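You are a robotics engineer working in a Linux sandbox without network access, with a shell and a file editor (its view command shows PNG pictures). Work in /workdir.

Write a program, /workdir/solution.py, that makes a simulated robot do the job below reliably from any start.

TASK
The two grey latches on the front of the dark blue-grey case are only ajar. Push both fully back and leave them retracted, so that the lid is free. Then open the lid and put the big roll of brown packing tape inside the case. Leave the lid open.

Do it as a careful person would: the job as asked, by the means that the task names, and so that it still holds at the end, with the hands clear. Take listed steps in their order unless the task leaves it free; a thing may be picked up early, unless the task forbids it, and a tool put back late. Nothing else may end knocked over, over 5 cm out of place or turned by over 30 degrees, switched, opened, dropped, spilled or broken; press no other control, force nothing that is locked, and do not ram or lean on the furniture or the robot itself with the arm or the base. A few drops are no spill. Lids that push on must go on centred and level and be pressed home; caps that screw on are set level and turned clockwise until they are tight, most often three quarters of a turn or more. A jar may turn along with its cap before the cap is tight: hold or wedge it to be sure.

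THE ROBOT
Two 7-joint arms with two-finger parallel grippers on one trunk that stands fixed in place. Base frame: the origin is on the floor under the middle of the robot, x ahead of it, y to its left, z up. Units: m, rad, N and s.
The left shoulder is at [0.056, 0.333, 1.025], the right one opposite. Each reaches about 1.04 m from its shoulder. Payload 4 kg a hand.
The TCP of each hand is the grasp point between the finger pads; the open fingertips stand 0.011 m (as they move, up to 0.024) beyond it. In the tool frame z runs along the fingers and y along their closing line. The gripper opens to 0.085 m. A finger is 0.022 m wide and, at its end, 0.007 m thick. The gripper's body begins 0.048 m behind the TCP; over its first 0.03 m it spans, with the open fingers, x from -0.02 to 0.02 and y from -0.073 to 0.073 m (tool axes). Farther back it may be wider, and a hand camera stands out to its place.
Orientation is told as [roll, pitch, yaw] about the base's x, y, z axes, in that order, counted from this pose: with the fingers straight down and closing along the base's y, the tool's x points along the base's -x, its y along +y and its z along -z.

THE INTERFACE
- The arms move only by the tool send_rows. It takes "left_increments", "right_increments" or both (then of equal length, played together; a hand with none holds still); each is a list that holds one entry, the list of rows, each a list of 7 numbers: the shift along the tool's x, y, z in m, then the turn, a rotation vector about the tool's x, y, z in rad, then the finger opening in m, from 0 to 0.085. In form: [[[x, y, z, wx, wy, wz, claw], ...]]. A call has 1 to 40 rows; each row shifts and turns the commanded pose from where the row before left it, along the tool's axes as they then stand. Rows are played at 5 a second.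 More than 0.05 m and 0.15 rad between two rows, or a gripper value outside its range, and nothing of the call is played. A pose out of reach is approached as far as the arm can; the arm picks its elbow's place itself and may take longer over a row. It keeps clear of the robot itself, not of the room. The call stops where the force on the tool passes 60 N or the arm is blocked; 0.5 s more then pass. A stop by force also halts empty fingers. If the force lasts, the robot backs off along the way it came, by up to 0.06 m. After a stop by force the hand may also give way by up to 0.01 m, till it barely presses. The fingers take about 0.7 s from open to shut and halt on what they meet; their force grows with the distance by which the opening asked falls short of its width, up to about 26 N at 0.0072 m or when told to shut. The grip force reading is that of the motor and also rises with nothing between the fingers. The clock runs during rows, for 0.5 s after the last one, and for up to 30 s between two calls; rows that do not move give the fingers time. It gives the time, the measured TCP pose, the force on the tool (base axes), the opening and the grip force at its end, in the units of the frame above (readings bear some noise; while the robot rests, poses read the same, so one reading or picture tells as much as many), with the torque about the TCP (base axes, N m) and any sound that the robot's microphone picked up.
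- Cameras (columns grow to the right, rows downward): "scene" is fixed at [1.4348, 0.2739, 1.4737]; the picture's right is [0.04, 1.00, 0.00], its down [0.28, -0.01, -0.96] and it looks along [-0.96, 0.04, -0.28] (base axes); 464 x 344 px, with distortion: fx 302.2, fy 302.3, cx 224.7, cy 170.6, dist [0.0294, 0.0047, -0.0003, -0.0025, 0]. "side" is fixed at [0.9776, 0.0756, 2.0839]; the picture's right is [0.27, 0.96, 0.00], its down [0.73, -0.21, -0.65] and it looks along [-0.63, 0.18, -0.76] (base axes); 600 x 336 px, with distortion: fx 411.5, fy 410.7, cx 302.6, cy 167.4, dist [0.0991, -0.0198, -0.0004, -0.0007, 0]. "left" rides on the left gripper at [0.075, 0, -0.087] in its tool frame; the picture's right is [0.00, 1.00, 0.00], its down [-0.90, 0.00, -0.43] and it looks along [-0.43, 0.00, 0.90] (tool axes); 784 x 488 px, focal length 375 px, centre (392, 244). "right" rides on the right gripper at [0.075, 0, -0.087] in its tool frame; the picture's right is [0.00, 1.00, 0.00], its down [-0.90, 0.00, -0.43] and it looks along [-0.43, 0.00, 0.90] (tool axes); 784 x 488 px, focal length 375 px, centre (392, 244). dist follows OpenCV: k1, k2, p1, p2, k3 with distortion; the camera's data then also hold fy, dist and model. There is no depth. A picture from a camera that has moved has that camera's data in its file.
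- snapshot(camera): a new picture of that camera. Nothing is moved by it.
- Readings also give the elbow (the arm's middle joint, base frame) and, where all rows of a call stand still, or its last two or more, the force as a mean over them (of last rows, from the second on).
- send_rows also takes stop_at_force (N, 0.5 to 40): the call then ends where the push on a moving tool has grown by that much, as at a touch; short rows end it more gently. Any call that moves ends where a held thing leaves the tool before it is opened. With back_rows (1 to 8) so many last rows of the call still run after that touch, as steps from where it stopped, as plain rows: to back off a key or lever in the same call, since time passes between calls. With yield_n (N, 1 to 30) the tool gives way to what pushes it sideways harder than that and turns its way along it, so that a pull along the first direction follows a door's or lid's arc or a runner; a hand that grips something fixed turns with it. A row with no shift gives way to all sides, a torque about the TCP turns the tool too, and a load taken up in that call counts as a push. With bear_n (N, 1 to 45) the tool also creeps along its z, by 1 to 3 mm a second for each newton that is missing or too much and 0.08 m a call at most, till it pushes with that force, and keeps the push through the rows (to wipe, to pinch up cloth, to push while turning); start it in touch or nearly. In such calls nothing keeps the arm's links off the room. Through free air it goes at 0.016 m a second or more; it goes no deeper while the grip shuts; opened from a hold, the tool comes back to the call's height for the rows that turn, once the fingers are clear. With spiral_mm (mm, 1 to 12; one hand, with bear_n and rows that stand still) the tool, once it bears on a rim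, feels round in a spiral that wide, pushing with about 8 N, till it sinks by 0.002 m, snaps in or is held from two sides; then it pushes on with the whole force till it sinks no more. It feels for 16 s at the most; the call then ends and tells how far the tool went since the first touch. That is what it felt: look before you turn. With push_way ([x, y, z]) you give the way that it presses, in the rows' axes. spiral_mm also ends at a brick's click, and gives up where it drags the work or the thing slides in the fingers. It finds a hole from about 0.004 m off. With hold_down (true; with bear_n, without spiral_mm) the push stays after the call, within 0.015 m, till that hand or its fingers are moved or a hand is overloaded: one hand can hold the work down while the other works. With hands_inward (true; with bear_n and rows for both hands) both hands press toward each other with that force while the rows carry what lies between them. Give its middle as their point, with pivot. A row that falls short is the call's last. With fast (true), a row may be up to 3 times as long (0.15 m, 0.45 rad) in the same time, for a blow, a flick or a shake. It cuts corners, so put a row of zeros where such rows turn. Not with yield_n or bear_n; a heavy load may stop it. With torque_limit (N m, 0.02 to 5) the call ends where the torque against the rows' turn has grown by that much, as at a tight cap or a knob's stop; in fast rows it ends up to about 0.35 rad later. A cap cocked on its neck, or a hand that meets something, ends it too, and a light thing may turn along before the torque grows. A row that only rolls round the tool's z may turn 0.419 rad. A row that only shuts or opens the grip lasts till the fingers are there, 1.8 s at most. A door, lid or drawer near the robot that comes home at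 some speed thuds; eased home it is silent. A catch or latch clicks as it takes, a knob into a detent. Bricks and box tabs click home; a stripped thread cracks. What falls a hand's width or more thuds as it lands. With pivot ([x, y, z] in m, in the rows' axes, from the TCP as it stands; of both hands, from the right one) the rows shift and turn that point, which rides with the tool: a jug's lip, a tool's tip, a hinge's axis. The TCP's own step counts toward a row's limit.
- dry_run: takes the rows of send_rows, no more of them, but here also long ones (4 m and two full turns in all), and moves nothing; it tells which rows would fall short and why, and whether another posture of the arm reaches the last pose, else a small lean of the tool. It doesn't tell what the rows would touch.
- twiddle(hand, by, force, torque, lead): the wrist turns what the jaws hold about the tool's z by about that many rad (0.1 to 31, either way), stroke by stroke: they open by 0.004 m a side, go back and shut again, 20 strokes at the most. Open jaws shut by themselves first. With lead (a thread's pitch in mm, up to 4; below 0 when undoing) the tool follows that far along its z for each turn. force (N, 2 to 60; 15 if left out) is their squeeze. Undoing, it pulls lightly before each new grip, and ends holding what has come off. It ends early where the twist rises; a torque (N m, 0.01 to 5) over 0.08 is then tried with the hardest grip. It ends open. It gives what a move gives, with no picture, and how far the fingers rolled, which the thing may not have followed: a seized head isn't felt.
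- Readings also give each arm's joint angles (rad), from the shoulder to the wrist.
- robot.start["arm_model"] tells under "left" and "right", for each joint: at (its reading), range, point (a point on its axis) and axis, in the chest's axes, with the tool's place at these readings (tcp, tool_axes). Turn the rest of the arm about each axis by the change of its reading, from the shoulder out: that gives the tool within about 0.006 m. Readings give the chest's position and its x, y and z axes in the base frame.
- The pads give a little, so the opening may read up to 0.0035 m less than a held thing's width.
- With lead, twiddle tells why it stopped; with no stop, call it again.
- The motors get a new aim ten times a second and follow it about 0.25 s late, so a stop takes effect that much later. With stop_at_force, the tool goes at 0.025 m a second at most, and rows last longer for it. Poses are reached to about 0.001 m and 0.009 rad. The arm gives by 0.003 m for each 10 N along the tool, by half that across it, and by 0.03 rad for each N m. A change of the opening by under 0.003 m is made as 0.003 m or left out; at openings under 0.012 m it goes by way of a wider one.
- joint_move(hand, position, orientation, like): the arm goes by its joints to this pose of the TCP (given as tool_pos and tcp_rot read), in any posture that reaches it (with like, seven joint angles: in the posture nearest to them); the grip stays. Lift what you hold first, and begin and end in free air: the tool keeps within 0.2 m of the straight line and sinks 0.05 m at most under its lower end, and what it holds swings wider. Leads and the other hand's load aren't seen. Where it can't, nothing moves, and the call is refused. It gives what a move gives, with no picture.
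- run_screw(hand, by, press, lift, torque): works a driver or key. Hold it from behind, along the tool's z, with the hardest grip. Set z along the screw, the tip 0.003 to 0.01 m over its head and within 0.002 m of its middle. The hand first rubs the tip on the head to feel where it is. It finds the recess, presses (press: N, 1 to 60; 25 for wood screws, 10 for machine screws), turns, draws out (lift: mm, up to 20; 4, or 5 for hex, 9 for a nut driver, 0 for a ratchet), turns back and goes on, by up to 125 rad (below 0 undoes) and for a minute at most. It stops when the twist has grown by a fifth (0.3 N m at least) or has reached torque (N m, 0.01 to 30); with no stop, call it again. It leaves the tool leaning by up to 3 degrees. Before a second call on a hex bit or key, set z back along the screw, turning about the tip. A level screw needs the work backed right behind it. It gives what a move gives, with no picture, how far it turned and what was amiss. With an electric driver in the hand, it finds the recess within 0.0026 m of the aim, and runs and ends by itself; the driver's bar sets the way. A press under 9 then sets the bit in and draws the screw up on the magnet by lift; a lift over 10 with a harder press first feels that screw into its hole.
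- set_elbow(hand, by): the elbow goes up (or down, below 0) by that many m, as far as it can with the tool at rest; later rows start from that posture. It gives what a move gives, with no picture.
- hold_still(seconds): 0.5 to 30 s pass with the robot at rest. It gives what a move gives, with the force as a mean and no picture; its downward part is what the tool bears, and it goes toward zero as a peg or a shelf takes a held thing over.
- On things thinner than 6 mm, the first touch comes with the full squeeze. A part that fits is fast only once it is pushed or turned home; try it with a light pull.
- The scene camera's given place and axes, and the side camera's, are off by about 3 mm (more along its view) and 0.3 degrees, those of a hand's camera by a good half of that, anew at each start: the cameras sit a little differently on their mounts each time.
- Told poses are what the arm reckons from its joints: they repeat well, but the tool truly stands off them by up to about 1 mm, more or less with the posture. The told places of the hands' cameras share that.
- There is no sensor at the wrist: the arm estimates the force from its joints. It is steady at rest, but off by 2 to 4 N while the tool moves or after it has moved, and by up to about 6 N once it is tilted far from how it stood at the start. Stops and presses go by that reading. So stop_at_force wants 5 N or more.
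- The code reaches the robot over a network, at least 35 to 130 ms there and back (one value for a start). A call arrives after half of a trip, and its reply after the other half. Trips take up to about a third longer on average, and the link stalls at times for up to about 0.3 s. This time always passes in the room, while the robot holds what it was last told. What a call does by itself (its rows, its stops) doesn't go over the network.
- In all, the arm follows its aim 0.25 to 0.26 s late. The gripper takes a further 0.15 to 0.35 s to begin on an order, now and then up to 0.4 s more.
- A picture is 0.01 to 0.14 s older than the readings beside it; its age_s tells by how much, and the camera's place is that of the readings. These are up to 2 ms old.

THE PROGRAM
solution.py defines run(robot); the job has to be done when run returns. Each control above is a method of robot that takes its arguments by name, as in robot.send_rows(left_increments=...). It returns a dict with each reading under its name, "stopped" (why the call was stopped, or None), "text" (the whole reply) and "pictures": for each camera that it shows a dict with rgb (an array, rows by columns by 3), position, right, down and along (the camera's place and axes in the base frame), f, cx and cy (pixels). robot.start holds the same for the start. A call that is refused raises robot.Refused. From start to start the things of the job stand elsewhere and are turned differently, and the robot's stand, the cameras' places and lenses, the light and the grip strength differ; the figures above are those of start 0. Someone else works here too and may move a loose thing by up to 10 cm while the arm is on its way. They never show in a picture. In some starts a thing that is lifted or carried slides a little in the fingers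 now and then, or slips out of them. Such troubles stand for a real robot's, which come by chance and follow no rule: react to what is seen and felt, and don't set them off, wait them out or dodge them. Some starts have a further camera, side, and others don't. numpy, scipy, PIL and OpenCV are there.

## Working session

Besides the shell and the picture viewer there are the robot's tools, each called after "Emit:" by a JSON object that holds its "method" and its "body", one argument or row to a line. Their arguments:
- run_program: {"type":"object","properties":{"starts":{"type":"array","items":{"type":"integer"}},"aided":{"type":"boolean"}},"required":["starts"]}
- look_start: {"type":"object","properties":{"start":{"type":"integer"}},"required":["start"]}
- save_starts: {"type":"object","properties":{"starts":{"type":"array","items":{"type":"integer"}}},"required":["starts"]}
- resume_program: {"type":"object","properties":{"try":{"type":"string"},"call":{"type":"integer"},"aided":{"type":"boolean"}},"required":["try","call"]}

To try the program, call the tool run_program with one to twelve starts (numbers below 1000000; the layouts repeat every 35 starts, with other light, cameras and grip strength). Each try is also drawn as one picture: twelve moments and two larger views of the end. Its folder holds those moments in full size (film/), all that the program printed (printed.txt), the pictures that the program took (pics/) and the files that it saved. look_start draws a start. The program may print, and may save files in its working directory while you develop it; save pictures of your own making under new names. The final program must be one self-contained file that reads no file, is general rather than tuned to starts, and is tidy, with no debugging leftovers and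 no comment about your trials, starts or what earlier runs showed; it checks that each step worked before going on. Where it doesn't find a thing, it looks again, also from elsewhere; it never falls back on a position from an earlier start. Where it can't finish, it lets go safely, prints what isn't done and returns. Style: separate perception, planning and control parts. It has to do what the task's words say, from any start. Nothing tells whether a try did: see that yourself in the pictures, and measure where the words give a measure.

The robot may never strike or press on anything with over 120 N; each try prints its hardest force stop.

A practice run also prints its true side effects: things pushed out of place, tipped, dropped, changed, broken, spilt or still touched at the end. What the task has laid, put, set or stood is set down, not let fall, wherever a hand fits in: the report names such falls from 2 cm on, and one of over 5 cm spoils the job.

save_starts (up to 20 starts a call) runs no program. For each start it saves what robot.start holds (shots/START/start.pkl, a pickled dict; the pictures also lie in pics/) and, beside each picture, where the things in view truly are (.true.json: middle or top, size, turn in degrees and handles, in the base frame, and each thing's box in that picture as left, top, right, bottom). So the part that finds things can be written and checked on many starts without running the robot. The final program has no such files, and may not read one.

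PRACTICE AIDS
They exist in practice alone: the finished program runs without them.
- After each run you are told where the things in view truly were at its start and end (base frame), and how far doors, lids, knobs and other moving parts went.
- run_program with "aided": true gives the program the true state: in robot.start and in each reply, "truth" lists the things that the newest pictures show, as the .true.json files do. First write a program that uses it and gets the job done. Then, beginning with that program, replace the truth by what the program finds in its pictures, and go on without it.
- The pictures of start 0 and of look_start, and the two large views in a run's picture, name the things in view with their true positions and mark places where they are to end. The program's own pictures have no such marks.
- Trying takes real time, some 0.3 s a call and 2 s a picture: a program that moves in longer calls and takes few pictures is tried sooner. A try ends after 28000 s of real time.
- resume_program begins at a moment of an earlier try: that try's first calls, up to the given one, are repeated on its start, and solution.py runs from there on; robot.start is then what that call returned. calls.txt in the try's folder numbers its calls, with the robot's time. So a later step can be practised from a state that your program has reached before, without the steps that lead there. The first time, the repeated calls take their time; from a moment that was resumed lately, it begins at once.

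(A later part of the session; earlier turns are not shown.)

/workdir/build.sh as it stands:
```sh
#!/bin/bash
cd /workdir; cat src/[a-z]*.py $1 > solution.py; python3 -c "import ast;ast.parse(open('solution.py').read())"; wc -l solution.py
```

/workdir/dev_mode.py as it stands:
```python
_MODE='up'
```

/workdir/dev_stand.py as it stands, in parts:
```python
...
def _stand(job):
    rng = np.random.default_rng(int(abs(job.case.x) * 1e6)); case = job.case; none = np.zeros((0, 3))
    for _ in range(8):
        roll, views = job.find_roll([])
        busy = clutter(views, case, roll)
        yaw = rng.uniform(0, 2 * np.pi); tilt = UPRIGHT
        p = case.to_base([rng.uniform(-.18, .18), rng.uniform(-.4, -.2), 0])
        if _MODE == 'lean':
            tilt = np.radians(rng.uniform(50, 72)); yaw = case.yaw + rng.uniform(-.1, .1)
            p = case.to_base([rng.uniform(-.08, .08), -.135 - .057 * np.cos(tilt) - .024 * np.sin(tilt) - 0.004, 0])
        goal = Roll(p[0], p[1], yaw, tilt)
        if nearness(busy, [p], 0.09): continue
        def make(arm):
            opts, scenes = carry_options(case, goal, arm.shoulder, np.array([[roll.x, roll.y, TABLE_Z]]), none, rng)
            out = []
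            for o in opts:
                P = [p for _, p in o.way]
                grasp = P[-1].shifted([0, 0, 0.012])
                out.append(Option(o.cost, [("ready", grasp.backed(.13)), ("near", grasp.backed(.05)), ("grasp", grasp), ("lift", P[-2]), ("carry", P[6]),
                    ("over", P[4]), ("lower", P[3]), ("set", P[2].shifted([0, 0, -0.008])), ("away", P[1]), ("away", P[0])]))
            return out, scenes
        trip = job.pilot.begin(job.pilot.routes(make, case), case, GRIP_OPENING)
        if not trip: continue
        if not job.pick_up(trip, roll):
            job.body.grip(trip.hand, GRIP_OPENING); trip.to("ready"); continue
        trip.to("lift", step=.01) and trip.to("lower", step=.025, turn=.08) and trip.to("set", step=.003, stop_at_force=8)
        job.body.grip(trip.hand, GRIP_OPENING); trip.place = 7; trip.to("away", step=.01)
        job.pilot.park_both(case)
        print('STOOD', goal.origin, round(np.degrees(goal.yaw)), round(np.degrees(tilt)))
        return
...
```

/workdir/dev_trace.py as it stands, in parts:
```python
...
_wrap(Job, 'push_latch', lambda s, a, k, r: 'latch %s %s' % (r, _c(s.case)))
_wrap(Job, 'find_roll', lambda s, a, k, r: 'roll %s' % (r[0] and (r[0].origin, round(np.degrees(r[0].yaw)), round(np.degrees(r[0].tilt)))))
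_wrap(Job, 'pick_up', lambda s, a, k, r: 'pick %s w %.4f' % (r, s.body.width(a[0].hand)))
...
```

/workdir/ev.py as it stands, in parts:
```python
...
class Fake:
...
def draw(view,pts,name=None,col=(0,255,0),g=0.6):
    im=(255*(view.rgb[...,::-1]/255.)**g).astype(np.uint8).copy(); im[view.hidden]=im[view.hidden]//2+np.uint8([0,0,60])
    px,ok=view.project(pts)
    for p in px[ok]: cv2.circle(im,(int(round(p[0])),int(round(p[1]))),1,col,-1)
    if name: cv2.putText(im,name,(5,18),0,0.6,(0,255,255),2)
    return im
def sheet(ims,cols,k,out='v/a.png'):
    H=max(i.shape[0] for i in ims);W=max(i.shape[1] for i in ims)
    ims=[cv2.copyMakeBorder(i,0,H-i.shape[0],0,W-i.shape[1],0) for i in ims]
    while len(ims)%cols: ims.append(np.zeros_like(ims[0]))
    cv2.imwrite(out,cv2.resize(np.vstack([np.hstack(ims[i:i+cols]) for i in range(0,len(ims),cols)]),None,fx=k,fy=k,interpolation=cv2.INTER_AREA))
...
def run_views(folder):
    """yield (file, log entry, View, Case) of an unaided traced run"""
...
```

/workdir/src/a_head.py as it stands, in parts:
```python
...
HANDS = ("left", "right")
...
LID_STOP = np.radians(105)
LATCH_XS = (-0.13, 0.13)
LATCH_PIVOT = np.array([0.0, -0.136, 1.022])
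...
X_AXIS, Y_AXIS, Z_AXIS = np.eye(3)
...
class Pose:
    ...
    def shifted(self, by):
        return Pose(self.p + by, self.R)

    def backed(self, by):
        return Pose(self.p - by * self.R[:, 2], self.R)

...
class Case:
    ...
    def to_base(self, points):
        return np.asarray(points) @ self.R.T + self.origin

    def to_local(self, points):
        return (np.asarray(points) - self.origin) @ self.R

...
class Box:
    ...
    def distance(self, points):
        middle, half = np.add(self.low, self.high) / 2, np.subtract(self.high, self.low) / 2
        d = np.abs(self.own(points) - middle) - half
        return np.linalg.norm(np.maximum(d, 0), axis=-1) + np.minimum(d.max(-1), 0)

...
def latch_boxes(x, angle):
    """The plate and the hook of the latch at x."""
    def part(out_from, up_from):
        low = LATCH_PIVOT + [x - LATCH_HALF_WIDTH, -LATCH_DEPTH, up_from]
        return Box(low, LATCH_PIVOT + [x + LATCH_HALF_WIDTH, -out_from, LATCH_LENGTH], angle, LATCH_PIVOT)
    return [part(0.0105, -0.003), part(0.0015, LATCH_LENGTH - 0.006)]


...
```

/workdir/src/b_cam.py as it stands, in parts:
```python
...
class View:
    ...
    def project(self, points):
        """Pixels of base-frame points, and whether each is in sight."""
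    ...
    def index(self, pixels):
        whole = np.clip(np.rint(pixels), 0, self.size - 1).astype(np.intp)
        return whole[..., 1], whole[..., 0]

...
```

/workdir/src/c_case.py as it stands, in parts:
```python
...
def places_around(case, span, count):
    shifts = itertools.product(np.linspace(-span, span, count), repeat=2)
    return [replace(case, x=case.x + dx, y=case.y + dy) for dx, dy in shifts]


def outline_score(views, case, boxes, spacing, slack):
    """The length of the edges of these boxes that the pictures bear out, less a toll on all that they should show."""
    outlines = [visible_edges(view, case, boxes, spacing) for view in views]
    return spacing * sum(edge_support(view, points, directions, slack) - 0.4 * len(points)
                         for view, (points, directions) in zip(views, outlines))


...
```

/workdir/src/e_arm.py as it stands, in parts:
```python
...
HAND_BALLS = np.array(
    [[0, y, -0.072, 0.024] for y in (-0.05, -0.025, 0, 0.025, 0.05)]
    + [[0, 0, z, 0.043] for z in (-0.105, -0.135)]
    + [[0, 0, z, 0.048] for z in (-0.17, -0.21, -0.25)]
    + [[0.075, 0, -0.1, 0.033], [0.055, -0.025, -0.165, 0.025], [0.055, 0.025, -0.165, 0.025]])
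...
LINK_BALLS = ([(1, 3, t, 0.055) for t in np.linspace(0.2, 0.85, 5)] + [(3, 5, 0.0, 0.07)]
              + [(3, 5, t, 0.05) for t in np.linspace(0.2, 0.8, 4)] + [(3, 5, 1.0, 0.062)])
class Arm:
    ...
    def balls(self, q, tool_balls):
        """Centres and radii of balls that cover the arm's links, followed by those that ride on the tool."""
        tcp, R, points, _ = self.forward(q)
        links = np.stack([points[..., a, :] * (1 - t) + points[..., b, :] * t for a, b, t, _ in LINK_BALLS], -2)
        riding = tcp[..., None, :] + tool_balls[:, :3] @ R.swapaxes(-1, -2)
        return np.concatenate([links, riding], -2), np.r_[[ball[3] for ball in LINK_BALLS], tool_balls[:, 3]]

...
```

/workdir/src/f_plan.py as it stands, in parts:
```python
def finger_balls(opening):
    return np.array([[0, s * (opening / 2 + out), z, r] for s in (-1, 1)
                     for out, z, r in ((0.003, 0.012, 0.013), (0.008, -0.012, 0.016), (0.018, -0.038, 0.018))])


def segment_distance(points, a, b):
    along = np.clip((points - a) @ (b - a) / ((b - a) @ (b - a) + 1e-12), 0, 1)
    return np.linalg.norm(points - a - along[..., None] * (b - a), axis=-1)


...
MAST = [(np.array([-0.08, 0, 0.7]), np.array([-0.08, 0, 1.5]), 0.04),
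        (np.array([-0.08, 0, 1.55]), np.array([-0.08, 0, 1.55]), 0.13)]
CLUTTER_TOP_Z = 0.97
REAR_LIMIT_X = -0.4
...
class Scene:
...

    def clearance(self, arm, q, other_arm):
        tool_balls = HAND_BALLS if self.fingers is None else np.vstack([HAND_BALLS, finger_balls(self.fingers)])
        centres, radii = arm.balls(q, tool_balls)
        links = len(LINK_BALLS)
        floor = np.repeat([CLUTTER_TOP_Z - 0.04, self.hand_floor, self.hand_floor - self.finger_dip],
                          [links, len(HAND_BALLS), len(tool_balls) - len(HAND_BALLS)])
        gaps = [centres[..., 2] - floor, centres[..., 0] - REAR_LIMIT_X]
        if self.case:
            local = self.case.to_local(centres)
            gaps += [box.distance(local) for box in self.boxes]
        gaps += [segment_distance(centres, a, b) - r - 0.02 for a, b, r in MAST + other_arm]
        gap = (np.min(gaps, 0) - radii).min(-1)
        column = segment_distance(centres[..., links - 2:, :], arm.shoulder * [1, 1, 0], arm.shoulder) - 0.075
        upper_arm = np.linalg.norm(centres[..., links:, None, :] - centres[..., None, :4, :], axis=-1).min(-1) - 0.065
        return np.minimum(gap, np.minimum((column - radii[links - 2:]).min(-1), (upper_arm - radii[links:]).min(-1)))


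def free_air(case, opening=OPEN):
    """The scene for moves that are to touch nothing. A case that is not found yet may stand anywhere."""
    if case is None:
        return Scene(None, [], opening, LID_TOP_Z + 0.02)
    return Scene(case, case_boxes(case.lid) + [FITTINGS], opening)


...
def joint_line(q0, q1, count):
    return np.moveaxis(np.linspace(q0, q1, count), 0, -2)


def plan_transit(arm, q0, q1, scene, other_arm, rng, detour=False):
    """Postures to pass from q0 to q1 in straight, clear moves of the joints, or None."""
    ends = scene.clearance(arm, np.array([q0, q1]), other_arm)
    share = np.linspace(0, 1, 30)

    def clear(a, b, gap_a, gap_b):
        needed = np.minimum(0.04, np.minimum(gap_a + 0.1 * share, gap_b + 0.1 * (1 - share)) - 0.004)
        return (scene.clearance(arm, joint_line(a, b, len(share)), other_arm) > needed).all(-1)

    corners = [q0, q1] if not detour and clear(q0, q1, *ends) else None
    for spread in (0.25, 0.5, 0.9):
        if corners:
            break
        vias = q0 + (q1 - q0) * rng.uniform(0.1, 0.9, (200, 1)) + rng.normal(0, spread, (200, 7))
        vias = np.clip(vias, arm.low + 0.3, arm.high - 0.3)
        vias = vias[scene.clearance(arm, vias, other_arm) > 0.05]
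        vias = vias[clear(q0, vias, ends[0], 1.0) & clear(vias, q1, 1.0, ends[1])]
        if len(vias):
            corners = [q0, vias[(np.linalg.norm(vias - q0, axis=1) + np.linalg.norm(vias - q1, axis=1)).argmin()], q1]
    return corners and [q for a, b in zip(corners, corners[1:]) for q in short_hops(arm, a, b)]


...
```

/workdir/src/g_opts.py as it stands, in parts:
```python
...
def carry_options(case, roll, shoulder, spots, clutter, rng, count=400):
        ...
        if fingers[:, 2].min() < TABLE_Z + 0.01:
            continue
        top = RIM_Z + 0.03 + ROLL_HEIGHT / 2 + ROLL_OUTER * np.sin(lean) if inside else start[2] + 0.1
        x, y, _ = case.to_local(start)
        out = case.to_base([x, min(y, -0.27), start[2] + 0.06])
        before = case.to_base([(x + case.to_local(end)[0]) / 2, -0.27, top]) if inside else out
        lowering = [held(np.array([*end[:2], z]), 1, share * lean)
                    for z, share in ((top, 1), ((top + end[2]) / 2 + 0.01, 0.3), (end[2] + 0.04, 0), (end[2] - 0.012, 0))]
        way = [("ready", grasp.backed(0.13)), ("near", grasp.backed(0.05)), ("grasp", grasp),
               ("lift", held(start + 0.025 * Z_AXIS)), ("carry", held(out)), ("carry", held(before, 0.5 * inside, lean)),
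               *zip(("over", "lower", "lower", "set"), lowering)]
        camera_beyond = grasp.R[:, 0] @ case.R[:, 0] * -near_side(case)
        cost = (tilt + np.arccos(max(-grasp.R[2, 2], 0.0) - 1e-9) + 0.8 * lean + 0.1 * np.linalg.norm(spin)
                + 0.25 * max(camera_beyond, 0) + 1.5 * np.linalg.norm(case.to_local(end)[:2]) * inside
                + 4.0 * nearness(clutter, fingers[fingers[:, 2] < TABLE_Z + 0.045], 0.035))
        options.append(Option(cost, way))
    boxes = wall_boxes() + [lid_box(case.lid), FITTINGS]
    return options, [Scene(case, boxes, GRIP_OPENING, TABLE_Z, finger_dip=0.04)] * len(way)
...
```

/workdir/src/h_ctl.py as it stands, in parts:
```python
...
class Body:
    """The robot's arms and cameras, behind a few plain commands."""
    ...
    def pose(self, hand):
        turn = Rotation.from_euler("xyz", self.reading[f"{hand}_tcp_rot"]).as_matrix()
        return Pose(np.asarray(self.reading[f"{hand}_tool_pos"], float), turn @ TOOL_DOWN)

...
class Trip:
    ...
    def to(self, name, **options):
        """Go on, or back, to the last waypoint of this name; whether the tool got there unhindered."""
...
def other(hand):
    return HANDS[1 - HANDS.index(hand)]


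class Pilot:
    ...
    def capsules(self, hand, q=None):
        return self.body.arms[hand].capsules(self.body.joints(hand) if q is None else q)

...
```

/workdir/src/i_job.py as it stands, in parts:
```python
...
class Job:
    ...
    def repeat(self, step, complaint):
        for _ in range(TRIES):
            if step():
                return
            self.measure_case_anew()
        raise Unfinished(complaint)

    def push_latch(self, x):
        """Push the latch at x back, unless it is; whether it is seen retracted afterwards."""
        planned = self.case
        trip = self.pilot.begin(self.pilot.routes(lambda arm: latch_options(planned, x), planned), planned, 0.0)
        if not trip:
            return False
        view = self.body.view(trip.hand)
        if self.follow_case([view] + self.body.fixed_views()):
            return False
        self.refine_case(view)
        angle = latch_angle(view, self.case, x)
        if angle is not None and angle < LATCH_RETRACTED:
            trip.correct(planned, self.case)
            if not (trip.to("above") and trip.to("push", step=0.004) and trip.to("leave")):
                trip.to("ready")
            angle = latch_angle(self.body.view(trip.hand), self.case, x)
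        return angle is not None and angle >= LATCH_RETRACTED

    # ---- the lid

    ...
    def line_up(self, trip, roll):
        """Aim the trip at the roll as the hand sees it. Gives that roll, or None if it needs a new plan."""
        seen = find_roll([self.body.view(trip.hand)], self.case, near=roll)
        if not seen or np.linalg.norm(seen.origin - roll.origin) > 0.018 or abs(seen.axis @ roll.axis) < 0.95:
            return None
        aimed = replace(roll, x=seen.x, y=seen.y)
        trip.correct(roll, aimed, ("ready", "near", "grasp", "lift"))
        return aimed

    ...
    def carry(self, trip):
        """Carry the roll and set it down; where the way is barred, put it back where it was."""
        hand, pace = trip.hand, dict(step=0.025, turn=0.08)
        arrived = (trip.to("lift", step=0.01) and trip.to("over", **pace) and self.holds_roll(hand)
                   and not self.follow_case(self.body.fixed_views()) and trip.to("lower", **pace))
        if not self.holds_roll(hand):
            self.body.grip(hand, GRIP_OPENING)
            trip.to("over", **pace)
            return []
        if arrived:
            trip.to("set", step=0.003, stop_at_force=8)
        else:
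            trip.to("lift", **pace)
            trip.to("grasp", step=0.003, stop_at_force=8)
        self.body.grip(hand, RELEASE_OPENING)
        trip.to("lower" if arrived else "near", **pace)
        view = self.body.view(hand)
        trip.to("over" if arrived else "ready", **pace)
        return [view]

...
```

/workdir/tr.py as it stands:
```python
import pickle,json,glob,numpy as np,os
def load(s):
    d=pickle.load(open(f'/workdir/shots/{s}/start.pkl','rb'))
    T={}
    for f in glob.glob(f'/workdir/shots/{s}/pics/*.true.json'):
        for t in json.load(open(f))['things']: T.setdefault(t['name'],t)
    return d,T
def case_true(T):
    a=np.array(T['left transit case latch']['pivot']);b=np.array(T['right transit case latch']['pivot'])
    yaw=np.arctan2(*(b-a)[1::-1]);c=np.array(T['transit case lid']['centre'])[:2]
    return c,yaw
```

```bash
cd /workdir; sed -i "s/'roll %s' % (r\[0\] and (r\[0\].origin, round(np.degrees(r\[0\].yaw)), round(np.degrees(r\[0\].tilt)))))/'roll ' + str(r[0] and (r[0].origin, round(np.degrees(r[0].yaw)), round(np.degrees(r[0].tilt)))))/" dev_trace.py; grep -n "'find_roll'" dev_trace.py; head -30 runs/021_start28/printed.txt | cut -c1-220; cat > u2.py <<'E'
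exec(open('ev.py').read())
ims=[]
for run in sys.argv[1:]:
  for f,e,v,c in run_views('runs/'+run):
    if e['by'][0]=='push_latch' and e['cam'] in HANDS:
        x=min(LATCH_XS,key=lambda x:np.linalg.norm(c.to_base(LATCH_PIVOT+[x,0,0])-np.array(e['reading'][e['cam']+'_tool_pos'])))
        S=5*np.array([[outline_score([v],p,latch_boxes(x,a),0.002,0.0015) for a in np.radians(np.arange(0,81,5))] for p in places_around(c,0.003,3)]).max(0)
        print(run,x,(S*100).round().astype(int))
        px=v.project(c.to_base(LATCH_PIVOT+[x,-.02,0.01]))[0].astype(int)
        im=draw(v,np.zeros((0,3))); im=cv2.copyMakeBorder(im,100,100,100,100,0); ims.append(im[px[1]:px[1]+200,px[0]:px[0]+200])
sheet(ims,4,1.3)
E
python3 u2.py 021_start4 021_start27
```

```text
29:_wrap(Job, 'find_roll', lambda s, a, k, r: 'roll ' + str(r[0] and (r[0].origin, round(np.degrees(r[0].yaw)), round(np.degrees(r[0].tilt)))))
t0 360 r 0.09 0.04    L-0.13 20: 0.77 (0.41)measure True (0.7527 -0.4042 311.37 lid 0)
t19 87 r 0.82 0.52  ev 0.67 lid 0   L-0.13 25: 0.75 (0.21)   L-0.13 80: 0.74 (0.29)latch True (0.7540 -0.4048 311.30 lid 0)
t40 72 r 0.69 0.63  ev 0.68 lid 0   L+0.13 25: 0.96 (0.69)   L+0.13 75: 0.84 (0.56)latch True (0.7538 -0.4053 311.24 lid 0)
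t53 59 l 1.50 0.38   REFUSED it found no way there; nothing moved
  HOP left failed want [1.278 0.373 0.39  1.202 1.71  1.096 1.531] have [ 0.977 -0.155  0.175  0.998  1.089  1.621  1.454] None
  REFUSED it found no way there; nothing moved
  HOP left failed want [1.099 0.14  0.37  1.03  1.329 1.355 1.398] have [ 0.977 -0.155  0.175  0.998  1.089  1.621  1.454] None
  REFUSED it found no way there; nothing moved
  HOP left failed want [1.283 0.239 0.229 1.162 1.951 1.037 1.528] have [ 0.977 -0.155  0.175  0.998  1.089  1.621  1.454] None
  REFUSED it found no way there; nothing moved
  HOP left failed want [1.173 0.272 0.598 0.94  1.665 0.952 1.388] have [ 0.977 -0.155  0.175  0.998  1.089  1.621  1.454] None
  TRAVEL failed
  REFUSED it found no way there; nothing moved
  HOP left failed want [1.226 0.367 0.34  1.208 1.738 1.109 1.522] have [ 0.977 -0.155  0.175  0.998  1.089  1.621  1.454] None
  REFUSED it found no way there; nothing moved
  HOP left failed want [1.309 0.275 0.387 1.014 1.64  1.091 1.606] have [ 0.977 -0.155  0.175  0.998  1.089  1.621  1.454] None
  REFUSED it found no way there; nothing moved
  HOP left failed want [1.396 0.235 0.424 1.277 2.073 1.013 1.524] have [ 0.977 -0.155  0.175  0.998  1.089  1.621  1.454] None
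  REFUSED it found no way there; nothing moved
  HOP left failed want [1.191 0.011 0.132 1.236 1.588 1.212 1.369] have [ 0.977 -0.155  0.175  0.998  1.089  1.621  1.454] None
  TRAVEL failed
 ev 0.67 lid 0 ev 0.81 lid 105Traceback (most recent call last):
  File "<frozen runpy>", line 203, in _run_module_as_main
  File "<frozen runpy>", line 88, in _run_code
  File "solution.py", line 1516, in run
    _run(R())
    ~~~~^^^^^
  File "solution.py", line 1452, in run
021_start4 -0.13 [ 17  14  24  26  75  70  38  -2  -3 -13 -19 -39 -39 -39 -50 -50 -54]
021_start4 -0.13 [ 19  22   4  -3 -13 -13 -21  -8  -1  -4 -26 -13   2  11  33  66  66]
021_start4 0.13 [ 79  79  96  66  95 102  64  45  45  23  27 -11 -26 -26 -45 -54 -58]
021_start4 0.13 [50 49 49 40 25 47 54 41 47 51 37 52 58 68 69 93 90]
021_start27 -0.13 [ 24  27  33  20  56  69  57   2   3   4  -8 -15 -18 -17 -25 -26 -33]
021_start27 -0.13 [ 32  35  20  30   7   4  -5 -16   6  15  -8   9  22  34  27  73  72]
021_start27 0.13 [ 82  90  95  75  99 100  71  43  46  11  21  -4 -11 -14 -34 -33 -30]
021_start27 0.13 [39 43 37 39 21 44 49 44 49 39 35 46 55 68 69 95 91]
```

View /workdir/v/a.png

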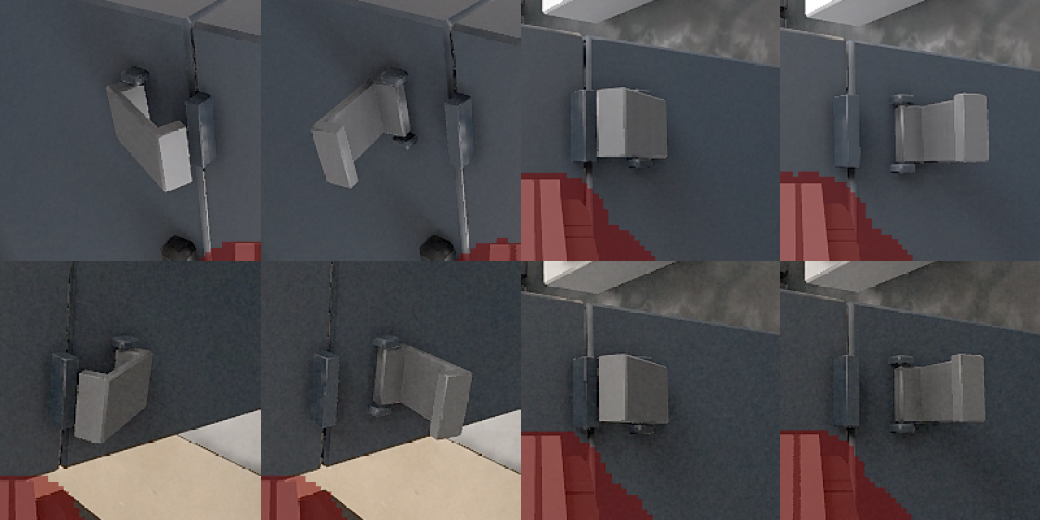

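```bash
cd /workdir; ./build.sh "dev_trace.py dev_stand.py dev_mode.py"
```

```text
1554 solution.py
```

Emit:
{"method": "run_program", "body": {
  "starts": [1,3,4,27],
  "aided": true
}}

```text
start 1: the program ran to its end; ended at 251 s after 122 calls; force stops 0; side effects: none; picture: runs/022_start1/film.png
truly, at the start (base frame, m): left transit case latch middle [0.555, -0.091, 1.035], turned to 25.0 degrees (shut 0.0, open 80.0); right transit case latch middle [0.729, -0.284, 1.035], turned to 25.0 degrees (shut 0.0, open 80.0); transit case lid middle [0.755, -0.086, 1.102], turned to -0.0 degrees (shut 0.0, open 105.0); packing tape roll middle [0.431, -0.476, 0.824], turned 97.0 degrees; transit case middle [0.75, -0.091, 0.925], turned -48.0 degrees
truly, at the end (base frame, m): left transit case latch middle [0.553, -0.093, 1.016], turned to 80.0 degrees (shut 0.0, open 80.0); right transit case latch middle [0.727, -0.287, 1.016], turned to 80.0 degrees (shut 0.0, open 80.0); transit case lid middle [0.92, 0.062, 1.168], turned to 105.0 degrees (shut 0.0, open 105.0); packing tape roll middle [0.719, -0.079, 0.832], turned 126.0 degrees; transit case middle [0.75, -0.09, 0.925], turned -48.0 degrees
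truly, parts that move: left transit case latch turns from 0 (shut) to 80 (open) degrees: 25 at the start, 25 to 80 on the way, 80 at the end; right transit case latch turns from 0 (shut) to 80 (open) degrees: 25 at the start, 25 to 80 on the way, 80 at the end; transit case lid turns from 0 (shut) to 105 (open) degrees: -0 at the start, -0 to 105 on the way, 105 at the end
t0 535 r 0.10 0.04    L-0.13 20: 0.67 (0.28)measure True (0.7553 -0.0849 311.84 lid 0)
t19 145 r 0.85 0.63  ev 0.73 lid 0   L-0.13 20: 0.97 (0.49)   L-0.13 75: 0.84 (0.43)latch True (0.7568 -0.0864 311.82 lid 0)
t35 108 r 0.57 0.52  ev 0.76 lid 0   L+0.13 25: 0.61 (0.26)   L+0.13 75: 0.66 (0.34)latch True (0.7566 -0.0856 311.82 lid 0)
t47 284 l 1.34 0.18  ev 0.63 lid 0 ev 0.83 lid 105roll (array([ 0.428, -0.472,  0.824]), 0, 0)
t92 30 r 2.36 1.86 pick False w 0.0521
roll (array([ 0.522, -0.479,  0.824]), 0, 0)
t120 101 r 2.06 1.79 pick True w 0.0235
 set -92 STOOD [ 0.596 -0.446  0.857] 206 90
roll (array([ 0.612, -0.435,  0.857]), 26, 90)
t163 0 [] t163 170 r 2.24 1.89 pick True w 0.0240
 ev 0.83 lid 105 set -0 roll (array([ 0.584, -0.311,  0.824]), 5, 0)
t203 99 r 1.43 0.48 pick True w 0.0205
 ev 0.80 lid 105 set 1 roll None
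Done: both latches are retracted, the lid is open and the roll is in the case.
cpu 39

start 3: the program ran to its end; ended at 232 s after 108 calls; force stops 0; side effects: none; picture: runs/022_start3/film.png
truly, at the start (base frame, m): left transit case latch middle [0.568, -0.296, 1.035], turned to 25.0 degrees (shut 0.0, open 80.0); right transit case latch middle [0.756, -0.476, 1.035], turned to 25.0 degrees (shut 0.0, open 80.0); transit case lid middle [0.767, -0.276, 1.102], turned to -0.0 degrees (shut 0.0, open 105.0); packing tape roll middle [0.326, -0.474, 0.824], turned 83.0 degrees; transit case middle [0.763, -0.281, 0.925], turned -44.0 degrees; insulating tape middle [0.561, -0.561, 0.809], turned -45.0 degrees
truly, at the end (base frame, m): left transit case latch middle [0.566, -0.299, 1.016], turned to 80.0 degrees (shut 0.0, open 80.0); right transit case latch middle [0.754, -0.478, 1.016], turned to 80.0 degrees (shut 0.0, open 80.0); transit case lid middle [0.92, -0.116, 1.168], turned to 105.0 degrees (shut 0.0, open 105.0); packing tape roll middle [0.809, -0.228, 0.832], turned 117.0 degrees; transit case middle [0.763, -0.281, 0.925], turned -44.0 degrees
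truly, parts that move: left transit case latch turns from 0 (shut) to 80 (open) degrees: 25 at the start, 25 to 80 on the way, 80 at the end; right transit case latch turns from 0 (shut) to 80 (open) degrees: 25 at the start, 25 to 80 on the way, 80 at the end; transit case lid turns from 0 (shut) to 105 (open) degrees: -0 at the start, -0 to 105 on the way, 105 at the end
t0 375 r 0.23 0.09    L-0.13 25: 0.99 (0.46)measure True (0.7677 -0.2744 316.06 lid 0)
t19 118 r 0.61 0.52  ev 0.76 lid 0   L-0.13 25: 0.68 (0.17)   L-0.13 80: 0.66 (0.23)latch True (0.7666 -0.2748 316.25 lid 0)
t35 71 r 0.64 0.52  ev 0.77 lid 0   L+0.13 25: 0.67 (0.21)   L+0.13 80: 0.67 (0.25)latch True (0.7665 -0.2749 316.24 lid 0)
t49 244 l 1.35 0.16   HOP left failed want [ 0.859 -0.566  0.89   0.335  0.319  1.398  0.267] have [ 0.75  -0.499  1.368  0.363 -0.271  1.384  0.386] None
 ev 0.67 lid 0 ev 0.86 lid 105roll (array([ 0.324, -0.475,  0.824]), 0, 0)
roll (array([ 0.324, -0.475,  0.824]), 0, 0)
roll (array([ 0.324, -0.475,  0.824]), 0, 0)
roll (array([ 0.324, -0.475,  0.824]), 0, 0)
t95 97 r 1.97 1.73 pick True w 0.0232
 set -95 STOOD [ 0.413 -0.472  0.857] 158 90
roll (array([ 0.415, -0.475,  0.857]), 158, 90)
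t143 0 [] t143 166 r 1.93 1.78 pick True w 0.0228
 ev 0.86 lid 105 set 4 roll (array([ 0.546, -0.657,  0.824]), 0, 0)
t184 436 r 1.16 0.89 pick True w 0.0192
  t216 to over False place 5.5 err [0. 0. 0.] F [-1.0, 2.4, 0.4] w 0.000 stopped in row 29 (right hand): the held thing lef ['heard: thud']
roll None
Done: both latches are retracted, the lid is open and the roll is in the case.
cpu 40

start 4: the program ran to its end; ended at 305 s after 146 calls; force stops 1, the hardest at 60 N; side effects: none; picture: runs/022_start4/film.png
truly, at the start (base frame, m): left transit case latch middle [0.337, 0.576, 1.035], turned to 25.0 degrees (shut 0.0, open 80.0); right transit case latch middle [0.52, 0.759, 1.035], turned to 25.0 degrees (shut 0.0, open 80.0); transit case lid middle [0.321, 0.775, 1.102], turned to -0.0 degrees (shut 0.0, open 105.0); packing tape roll middle [0.53, 0.546, 0.824], turned 98.0 degrees; transit case middle [0.326, 0.77, 0.925], turned 45.0 degrees
truly, at the end (base frame, m): left transit case latch middle [0.375, 0.552, 1.016], turned to 80.0 degrees (shut 0.0, open 80.0); right transit case latch middle [0.538, 0.755, 1.016], turned to 80.0 degrees (shut 0.0, open 80.0); transit case lid middle [0.163, 0.89, 1.168], turned to 105.0 degrees (shut 0.0, open 105.0); packing tape roll middle [0.298, 0.741, 0.832], turned 87.0 degrees; transit case middle [0.341, 0.747, 0.925], turned 51.0 degrees
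truly, parts that move: left transit case latch turns from 0 (shut) to 80 (open) degrees: 25 at the start, 25 to 80 on the way, 80 at the end; right transit case latch turns from 0 (shut) to 80 (open) degrees: 25 at the start, 25 to 80 on the way, 80 at the end; transit case lid turns from 0 (shut) to 105 (open) degrees: -0 at the start, -0 to 105 on the way, 105 at the end
t0 281 r 0.25 0.06    L-0.13 20: 0.79 (0.36)measure True (0.3179 0.7752 45.12 lid 0)
t20 95 l 0.90 0.63  ev 0.74 lid 0   L-0.13 25: 0.68 (0.14)   L-0.13 80: 0.69 (0.32)latch True (0.3187 0.7735 45.06 lid 0)
t45 49 l 1.13 0.73  ev 0.69 lid 0   L+0.13 25: 0.99 (0.83)   L+0.13 80: 0.96 (0.61)latch True (0.3187 0.7750 45.05 lid 0)
t70 178 l 1.99 1.20  ev 0.65 lid 0 ev 0.78 lid 105roll (array([0.526, 0.544, 0.824]), 0, 0)
t103 47 l 2.09 1.87 pick False w 0.0519
roll (array([0.589, 0.62 , 0.824]), 0, 0)
t122 19 l 2.05 1.83 pick True w 0.0232
 set -117 STOOD [0.454 0.626 0.857] 225 90
roll (array([0.45 , 0.622, 0.857]), 44, 90)
t158 0 [] t158 28 l 2.45 1.98   HOP left failed want [0.545 0.734 0.626 1.735 0.459 1.103 0.335] have [0.112 0.463 0.712 1.562 0.36  1.391 0.81 ] stopped (left hand): the force on the tool passed its limit at 60 N (the readings are from after the stop); the commanded pose is now the measured one
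pick True w 0.0244
 MOVED (0.3331 0.7480 51.62 lid 105)
roll (array([0.453, 0.623, 0.857]), 41, 90)
t215 0 [] t215 27 l 2.28 1.93 pick True w 0.0232
 ev 0.80 lid 105 set 3 roll (array([0.556, 0.573, 0.824]), 0, 0)
t258 452 l 0.53 0.31 pick True w 0.0200
 ev 0.77 lid 105 set 0 roll None
Done: both latches are retracted, the lid is open and the roll is in the case.
cpu 67

start 27: the program ran to its end; ended at 251 s after 115 calls; force stops 0; side effects: none; picture: runs/022_start27/film.png
truly, at the start (base frame, m): left transit case latch middle [0.595, -0.04, 1.035], turned to 25.0 degrees (shut 0.0, open 80.0); right transit case latch middle [0.855, -0.04, 1.035], turned to 25.0 degrees (shut 0.0, open 80.0); transit case lid middle [0.725, 0.112, 1.102], turned to -0.0 degrees (shut 0.0, open 105.0); packing tape roll middle [0.729, -0.396, 0.824], turned 178.0 degrees; transit case middle [0.725, 0.105, 0.925], turned 0.0 degrees
truly, at the end (base frame, m): left transit case latch middle [0.595, -0.043, 1.016], turned to 80.0 degrees (shut 0.0, open 80.0); right transit case latch middle [0.855, -0.043, 1.016], turned to 80.0 degrees (shut 0.0, open 80.0); transit case lid middle [0.725, 0.334, 1.168], turned to 105.0 degrees (shut 0.0, open 105.0); packing tape roll middle [0.71, 0.148, 0.832], turned -143.0 degrees; transit case middle [0.725, 0.106, 0.925], turned 0.0 degrees
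truly, parts that move: left transit case latch turns from 0 (shut) to 80 (open) degrees: 25 at the start, 25 to 80 on the way, 80 at the end; right transit case latch turns from 0 (shut) to 80 (open) degrees: 25 at the start, 25 to 80 on the way, 80 at the end; transit case lid turns from 0 (shut) to 105 (open) degrees: -0 at the start, -0 to 105 on the way, 105 at the end
t0 339 r 0.25 0.04    L-0.13 25: 0.78 (0.48)measure True (0.7243 0.1126 -0.07 lid 0)
t17 121 r 0.78 0.52  ev 0.63 lid 0   L-0.13 25: 0.75 (0.14)   L-0.13 75: 0.73 (0.34)latch True (0.7240 0.1127 -0.09 lid 0)
t37 36 r 0.90 0.73  ev 0.69 lid 0   L+0.13 25: 0.99 (0.78)   L+0.13 75: 0.93 (0.53)latch True (0.7234 0.1132 -0.06 lid 0)
t50 861 l 0.81 0.04   REFUSED it found no way there; nothing moved
  HOP left failed want [ 1.12   1.073  0.845  0.354  0.62   1.097 -0.917] have [ 0.291  0.805  0.497  0.581  0.497  1.293 -1.239] None
 ev 0.45 lid 0 ev 0.78 lid 105roll (array([ 0.727, -0.392,  0.824]), -1, 0)
t103 183 r 1.98 1.86 pick True w 0.0241
 set -104   REFUSED it found no way there; nothing moved
  HOP right failed want [-1.255 -0.019  0.485  1.302  0.009  1.857  0.171] have [-0.452  0.475  0.035  1.887 -0.824  1.147 -0.609] None
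STOOD [ 0.553 -0.214  0.857] 175 90
roll (array([ 0.549, -0.215,  0.857]), -10, 90)
t151 0 [] t151 106 r 2.03 1.92 pick True w 0.0231
 ev 0.78 lid 105  t185 to lower False place 7.5 err [0. 0. 0.] F [-0.4, -2.0, 2.9] w 0.000 stopped in row 5 (right hand): the held thing left []
roll (array([ 0.792, -0.151,  0.824]), 0, 0)
t189 13 r 2.95 1.33 pick True w 0.0218
  t211 to over False place 4.5 err [0. 0. 0.] F [0.4, -1.0, 0.2] w 0.000 stopped in row 6 (right hand): the held thing left ['heard: thud']
roll (array([ 0.806, -0.147,  0.824]), 0, 0)
t217 13 r 2.01 1.15 pick True w 0.0207
  t240 to over False place 5.5 err [0. 0. 0.] F [0.7, -0.5, -0.6] w 0.000 stopped in row 25 (right hand): the held thing lef ['heard: thud, thud']
roll None
Done: both latches are retracted, the lid is open and the roll is in the case.
cpu 51
```

```bash
cd /workdir; ls runs/022_start4; grep -n "joint_move" runs/022_start4/calls.txt | sed -n 1,60p | tr '\n' ';'; cat > u3.py <<'E'
exec(open('ev.py').read())
np.set_printoptions(precision=3)
V=list(run_views('runs/022_start4'))
for f,e,v,c in V:
    t=e['reading']['t']
    if 150<t<185: print(f[-14:],e['by'][:2],t,e['reading']['left_joint angles'],e['reading']['left_tool_pos'],c)
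st,T=load(4); body=Body(Fake(st)); arm=body.arms['left']
case=Case(0.3187,0.7750,np.radians(45.05),LID_STOP)
q0=[e['reading']['left_joint angles'] for f,e,v,c in V if e['reading']['t']<160][-1]
want=np.array([0.545,0.734,0.626,1.735,0.459,1.103,0.335]); have=np.array([0.112,0.463,0.712,1.562,0.36,1.391,0.81])
sc=free_air(case,0.052)
for name,q in [('q0',np.array(q0)),('have',have),('want',want)]:
    c,r=arm.balls(q,np.vstack([HAND_BALLS,finger_balls(.052)])); loc=case.to_local(c)
    d=np.array([b.distance(loc)-r for b in sc.boxes]); i,j=np.unravel_index(d.argmin(),d.shape)
    print(name,q,'tcp local',case.to_local(arm.pose(q).p),'gap',d.min(),'box',i,'ball',j,loc[j])
print(sc.clearance(arm,joint_line(np.array(q0),want,15),[]))
print((have-q0)/(want-q0))
E
python3 u3.py
```

```text
calls.txt
film
film.png
pics
printed.txt
solution.py
views.pkl
1:1 13.4 s joint_move;2:2 16.3 s joint_move;3:3 19.1 s joint_move;6:6 24.2 s joint_move;7:7 26.0 s joint_move;8:8 27.7 s joint_move;10:10 32.5 s joint_move;11:11 35.3 s joint_move;20:20 49.5 s joint_move;21:21 52.8 s joint_move;22:22 56.1 s joint_move;23:23 58.3 s joint_move;24:24 60.3 s joint_move;34:34 80.1 s joint_move;35:35 82.1 s joint_move;51:51 113.0 s joint_move;52:52 115.7 s joint_move;53:53 118.3 s joint_move;61:61 127.1 s joint_move;62:62 128.8 s joint_move;75:75 155.5 s joint_move;76:76 158.3 s joint_move;79:79 173.1 s joint_move;80:80 175.2 s joint_move;81:81 177.6 s joint_move;102:102 230.7 s joint_move;103:103 232.3 s joint_move;124:124 269.7 s joint_move;125:125 272.5 s joint_move;145:145 302.0 s joint_move;146:146 304.7 s joint_move;/096_scene.png ['find_roll', 'g'] 158.3 [-0.737, -0.052, 0.956, 1.314, 0.047, 1.854, 1.707] [0.0076, 0.6254, 1.2247] Case(x=np.float64(0.3186641827570286), y=np.float64(0.7749621187441323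), yaw=np.float64(0.7863320761754162), lid=np.float64(1.8325957145940461))
s/097_side.png ['find_roll', 'g'] 158.3 [-0.737, -0.052, 0.956, 1.314, 0.047, 1.854, 1.707] [0.0076, 0.6254, 1.2247] Case(x=np.float64(0.3186641827570286), y=np.float64(0.7749621187441323), yaw=np.float64(0.7863320761754162), lid=np.float64(1.8325957145940461))
s/103_left.png ['line_up', 'pick_up'] 178.4 [0.525, 0.726, 0.602, 1.731, 0.468, 1.108, 0.332] [0.4637, 0.4827, 0.9223] Case(x=np.float64(0.3186641827570286), y=np.float64(0.7749621187441323), yaw=np.float64(0.7863320761754162), lid=np.float64(1.8325957145940461))
s/105_left.png ['line_up', 'pick_up'] 180.0 [0.417, 0.805, 0.618, 1.847, 0.522, 0.873, 0.298] [0.4449, 0.5439, 0.8694] Case(x=np.float64(0.3186641827570286), y=np.float64(0.7749621187441323), yaw=np.float64(0.7863320761754162), lid=np.float64(1.8325957145940461))
q0 [-0.737 -0.052  0.956  1.314  0.047  1.854  1.707] tcp local [-0.326  0.114  1.225] gap 0.10212714646695478 box 1 ball 11 [-0.29   0.149  1.297]
have [0.112 0.463 0.712 1.562 0.36  1.391 0.81 ] tcp local [-0.081 -0.131  1.051] gap -0.0298383054732667 box 2 ball 28 [-0.112 -0.15   1.051]
want [0.545 0.734 0.626 1.735 0.459 1.103 0.335] tcp local [-0.105 -0.309  0.923] gap 0.12370160100464724 box 2 ball 24 [-0.076 -0.301  0.928]
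[ 0.102  0.07   0.056  0.062  0.075  0.053  0.031  0.009 -0.014 -0.025 -0.034 -0.011 -0.03  -0.056 -0.082]
[0.662 0.655 0.739 0.589 0.76  0.617 0.654]
```

```bash
cd /workdir; python3 - <<'E'
def sub(f,a,b):
    s=open(f).read(); assert s.count(a)==1,(f,a,s.count(a)); open(f,'w').write(s.replace(a,b))
s=open('src/f_plan.py').read()
a=s.index('    def clearance'); b=s.index('def free_air')
s=s[:a]+'''    def gaps(self, arm, q, other_arm):
        """For each ball of the arm in turn: its gap to the floor, to the things around and to the arm's own parts."""
        tool_balls = HAND_BALLS if self.fingers is None else np.vstack([HAND_BALLS, finger_balls(self.fingers)])
        centres, radii = arm.balls(q, tool_balls)
        links = len(LINK_BALLS)
        floor = np.repeat([CLUTTER_TOP_Z - 0.04, self.hand_floor, self.hand_floor - self.finger_dip],
                          [links, len(HAND_BALLS), len(tool_balls) - len(HAND_BALLS)])
        around = [centres[..., 0] - REAR_LIMIT_X] + [segment_distance(centres, a, b) - r - 0.02 for a, b, r in MAST + other_arm]
        if self.case:
            local = self.case.to_local(centres)
            around += [box.distance(local) for box in self.boxes]
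        column = segment_distance(centres[..., links - 2:, :], arm.shoulder * [1, 1, 0], arm.shoulder) - 0.075
        upper_arm = np.linalg.norm(centres[..., links:, None, :] - centres[..., None, :4, :], axis=-1).min(-1) - 0.065
        return np.concatenate([centres[..., 2] - floor - radii, np.min(around, 0) - radii,
                               column - radii[links - 2:], upper_arm - radii[links:]], -1)

    def clearance(self, arm, q, other_arm):
        return self.gaps(arm, q, other_arm).min(-1)


'''+s[b:]
a=s.index('def plan_transit'); b=s.index('    for spread in')
s=s[:a]+'''def plan_transit(arm, q0, q1, scene, other_arm, rng, detour=False):
    """Postures to pass from q0 to q1 in straight, clear moves of the joints, or None.

    A gap may be narrow only where, and as far as, it is so at either end."""
    ends = scene.gaps(arm, np.array([q0, q1]), other_arm)
    share = np.linspace(0, 1, 30)[:, None]

    def clear(a, b, gaps_a, gaps_b):
        needed = np.minimum(0.04, np.minimum(gaps_a + 0.1 * share, gaps_b + 0.1 * (1 - share)) - 0.004)
        return (scene.gaps(arm, joint_line(a, b, len(share)), other_arm) > needed).all((-2, -1))

    corners = [q0, q1] if not detour and clear(q0, q1, *ends) else None
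'''+s[b:]
open('src/f_plan.py','w').write(s)
sub('src/g_opts.py','''        way = [("ready", grasp.backed(0.13)), ("near", grasp.backed(0.05)), ("grasp", grasp),
''','''        ready = grasp.backed(0.13)
        aloft = ready.shifted(max(CLUTTER_TOP_Z + 0.04 - ready.p[2], 0.0) * Z_AXIS)
        way = [("aloft", aloft), ("ready", ready), ("near", grasp.backed(0.05)), ("grasp", grasp),
''')
sub('src/i_job.py','''            trip.to("ready")
            return [self.body.view(trip.hand)]
''','''            trip.to("ready")
            view = self.body.view(trip.hand)
            trip.to("aloft")
            return [view]
''')
sub('src/i_job.py','''trip.to("over" if arrived else "ready", **pace)''','''trip.to("over" if arrived else "aloft", **pace)''')
sub('src/i_job.py','''("ready", "near", "grasp", "lift"))''','''("aloft", "ready", "near", "grasp", "lift"))''')
sub('dev_stand.py','P = [p for _, p in o.way]','P = [p for _, p in o.way][1:]')
sub('dev_stand.py','[("ready", grasp.backed(.13)),','[("aloft", grasp.backed(.13).shifted([0,0,.1])), ("ready", grasp.backed(.13)),')
sub('dev_stand.py','trip.place = 7','trip.place = 8')
E
cat > t9.py <<'E'
exec(open('ev.py').read())
import collections
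old={}; exec(''.join(open(f).read() for f in sorted(glob.glob('/workdir/src_bak1/[a-h]*.py'))),old)
rng=np.random.default_rng(0); cnt=collections.Counter()
for run in sorted(glob.glob('runs/02[02]_start*')+glob.glob('runs/019_start*')):
    L=pickle.load(open(run+'/views.pkl','rb')); s=int(run.split('start')[1]); body=Body(Fake(load(s%35)[0]))
    for h in HANDS:
        arm=body.arms[h]; oh=other(h)
        for e0,e1 in zip(L,L[1:]):
            q0,q1=[np.array(e['reading'][h+'_joint angles']) for e in (e0,e1)]
            if np.abs(q0-q1).max()<0.3 or not e1['case'] or (e0['by'][:1]==e1['by'][:1] and e0['by'][0]in('lift_lid','carry')) or e1['by'][0] in ('carry',) or (e0['by'][0]=='carry' and e0['cam'] not in HANDS): continue
            c=Case(*e1['case']); oc=old['Case'](*e1['case'])
            if e1['by'][0]=='find_roll' and e0['by'][0]=='carry': continue
            caps=body.arms[oh].capsules(np.array(e1['reading'][oh+'_joint angles']))
            w=e1['reading'][h+'_width']
            a=old['plan_transit'](arm,q0,q1,old['free_air'](oc,w),caps,rng); b=plan_transit(arm,q0,q1,free_air(c,w),caps,rng)
            cnt[(len(a or []),len(b or []))]+=1
            sc=free_air(c,w); n=len(LINK_BALLS)+len(HAND_BALLS)+6
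            g=lambda hops: min(sc.gaps(arm,joint_line(x,y,30),caps)[:,n:2*n].min() for x,y in zip([q0]+hops,hops))
            if not b or (a and g(a)<0.01): print(run,h,e0['by'][0],e1['by'][0],len(a or []),len(b or []),'old gap %s'%(a and round(g(a),3)),'new',b and round(g(b),3),'ends',sc.gaps(arm,np.array([q0,q1]),caps)[:,n:2*n].min(1).round(3).tolist())
print(sorted(cnt.items()))
E
timeout 550 python3 t9.py
```

```text
runs/019_start46 left push_latch lift_lid 3 4 old gap 0.004 new 0.004 ends [0.149, 0.004]
runs/019_start46 right push_latch lift_lid 2 3 old gap -0.035 new -0.035 ends [-0.035, 0.076]
runs/019_start47 left push_latch lift_lid 4 3 old gap 0.0 new 0.0 ends [0.15, 0.0]
runs/019_start48 left push_latch lift_lid 3 3 old gap 0.007 new 0.007 ends [0.149, 0.007]
runs/019_start49 right push_latch lift_lid 3 3 old gap 0.009 new 0.009 ends [0.048, 0.009]
runs/019_start49 right find_roll pick_up 3 3 old gap -0.003 new 0.045 ends [0.045, 0.123]
runs/019_start76 left look push_latch 4 0 old gap -0.062 new None ends [-0.062, 0.149]
runs/019_start76 left push_latch lift_lid 2 2 old gap 0.006 new 0.006 ends [0.02, 0.006]
runs/019_start76 right __init__ look 1 1 old gap -0.011 new -0.011 ends [-0.011, 0.134]
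runs/019_start76 right push_latch push_latch 2 0 old gap -0.131 new None ends [-0.131, 0.147]
runs/019_start78 left push_latch lift_lid 2 2 old gap 0.005 new 0.005 ends [0.018, 0.005]
runs/019_start78 left find_roll pick_up 2 3 old gap -0.008 new 0.047 ends [0.139, 0.047]
runs/019_start78 right push_latch push_latch 4 0 old gap -0.14 new None ends [-0.129, 0.145]
runs/019_start78 right find_roll pick_up 2 0 old gap -0.15 new None ends [-0.15, 0.146]
runs/020_start50 left push_latch lift_lid 2 2 old gap 0.003 new 0.003 ends [0.034, 0.003]
runs/020_start50 left find_roll pick_up 4 4 old gap -0.028 new 0.041 ends [0.148, 0.041]
runs/020_start50 right push_latch push_latch 2 0 old gap -0.148 new None ends [-0.145, 0.149]
runs/020_start50 right find_roll pick_up 4 5 old gap -0.111 new -0.111 ends [-0.111, 0.144]
runs/020_start51 left push_latch lift_lid 4 0 old gap -0.005 new None ends [0.143, 0.001]
runs/020_start52 left push_latch lift_lid 4 3 old gap 0.003 new 0.002 ends [0.149, 0.003]
runs/020_start53 left push_latch lift_lid 4 5 old gap 0.008 new 0.008 ends [0.149, 0.008]
runs/020_start53 right push_latch lift_lid 2 2 old gap -0.017 new -0.017 ends [-0.017, 0.075]
runs/020_start54 left push_latch lift_lid 3 4 old gap -0.006 new 0.001 ends [0.149, 0.001]
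runs/020_start55 left push_latch lift_lid 3 4 old gap 0.001 new 0.001 ends [0.145, 0.001]
runs/020_start55 right pick_up find_roll 1 2 old gap -0.039 new 0.052 ends [0.067, 0.07]
runs/020_start56 left push_latch lift_lid 5 5 old gap 0.002 new 0.002 ends [0.149, 0.002]
runs/020_start56 right push_latch lift_lid 0 0 old gap None new None ends [0.042, 0.025]
runs/020_start57 left push_latch lift_lid 4 4 old gap 0.002 new 0.002 ends [0.149, 0.002]
runs/020_start58 left push_latch lift_lid 3 3 old gap 0.005 new 0.005 ends [0.034, 0.005]
runs/020_start58 left pick_up find_roll 1 2 old gap -0.02 new 0.055 ends [0.227, 0.055]
runs/020_start58 right look push_latch 2 0 old gap -0.118 new None ends [-0.118, 0.145]
runs/020_start59 left push_latch lift_lid 3 4 old gap 0.002 new 0.002 ends [0.15, 0.002]
runs/020_start60 left push_latch lift_lid 4 0 old gap 0.001 new None ends [0.148, 0.001]
runs/020_start61 left push_latch lift_lid 4 3 old gap 0.005 new 0.005 ends [0.149, 0.005]
runs/020_start61 right push_latch lift_lid 2 2 old gap -0.064 new -0.064 ends [-0.064, 0.147]
runs/020_start61 right find_roll pick_up 2 0 old gap -0.114 new None ends [-0.114, 0.139]
runs/022_start1 left push_latch lift_lid 3 4 old gap -0.002 new 0.005 ends [0.144, 0.005]
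runs/022_start27 left push_latch lift_lid 3 4 old gap 0.006 new 0.007 ends [0.149, 0.007]
runs/022_start27 right push_latch lift_lid 2 2 old gap -0.014 new -0.014 ends [-0.014, 0.098]
runs/022_start27 right line_up find_roll 1 2 old gap -0.047 new 0.062 ends [0.071, 0.068]
runs/022_start27 right line_up find_roll 1 2 old gap -0.048 new 0.041 ends [0.066, 0.051]
runs/022_start3 left push_latch lift_lid 3 4 old gap -0.002 new -0.0 ends [0.145, 0.003]
runs/022_start3 right push_latch lift_lid 0 0 old gap None new None ends [0.058, 0.036]
runs/022_start3 right line_up find_roll 1 2 old gap -0.04 new 0.049 ends [0.212, 0.07]
runs/022_start4 left push_latch lift_lid 2 2 old gap 0.006 new 0.006 ends [0.043, 0.006]
runs/022_start4 left find_roll line_up 3 3 old gap -0.002 new 0.036 ends [0.036, 0.113]
runs/022_start4 left line_up find_roll 2 3 old gap -0.037 new 0.044 ends [0.134, 0.102]
runs/022_start4 left find_roll line_up 1 2 old gap -0.039 new 0.059 ends [0.102, 0.124]
runs/022_start4 right look push_latch 3 0 old gap -0.127 new None ends [-0.123, 0.143]
[((0, 0), 2), ((1, 1), 96), ((1, 2), 8), ((2, 0), 5), ((2, 2), 57), ((2, 3), 4), ((3, 0), 1), ((3, 2), 2), ((3, 3), 11), ((3, 4), 8), ((4, 0), 4), ((4, 3), 4), ((4, 4), 8), ((4, 5), 2), ((5, 5), 1)]
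```

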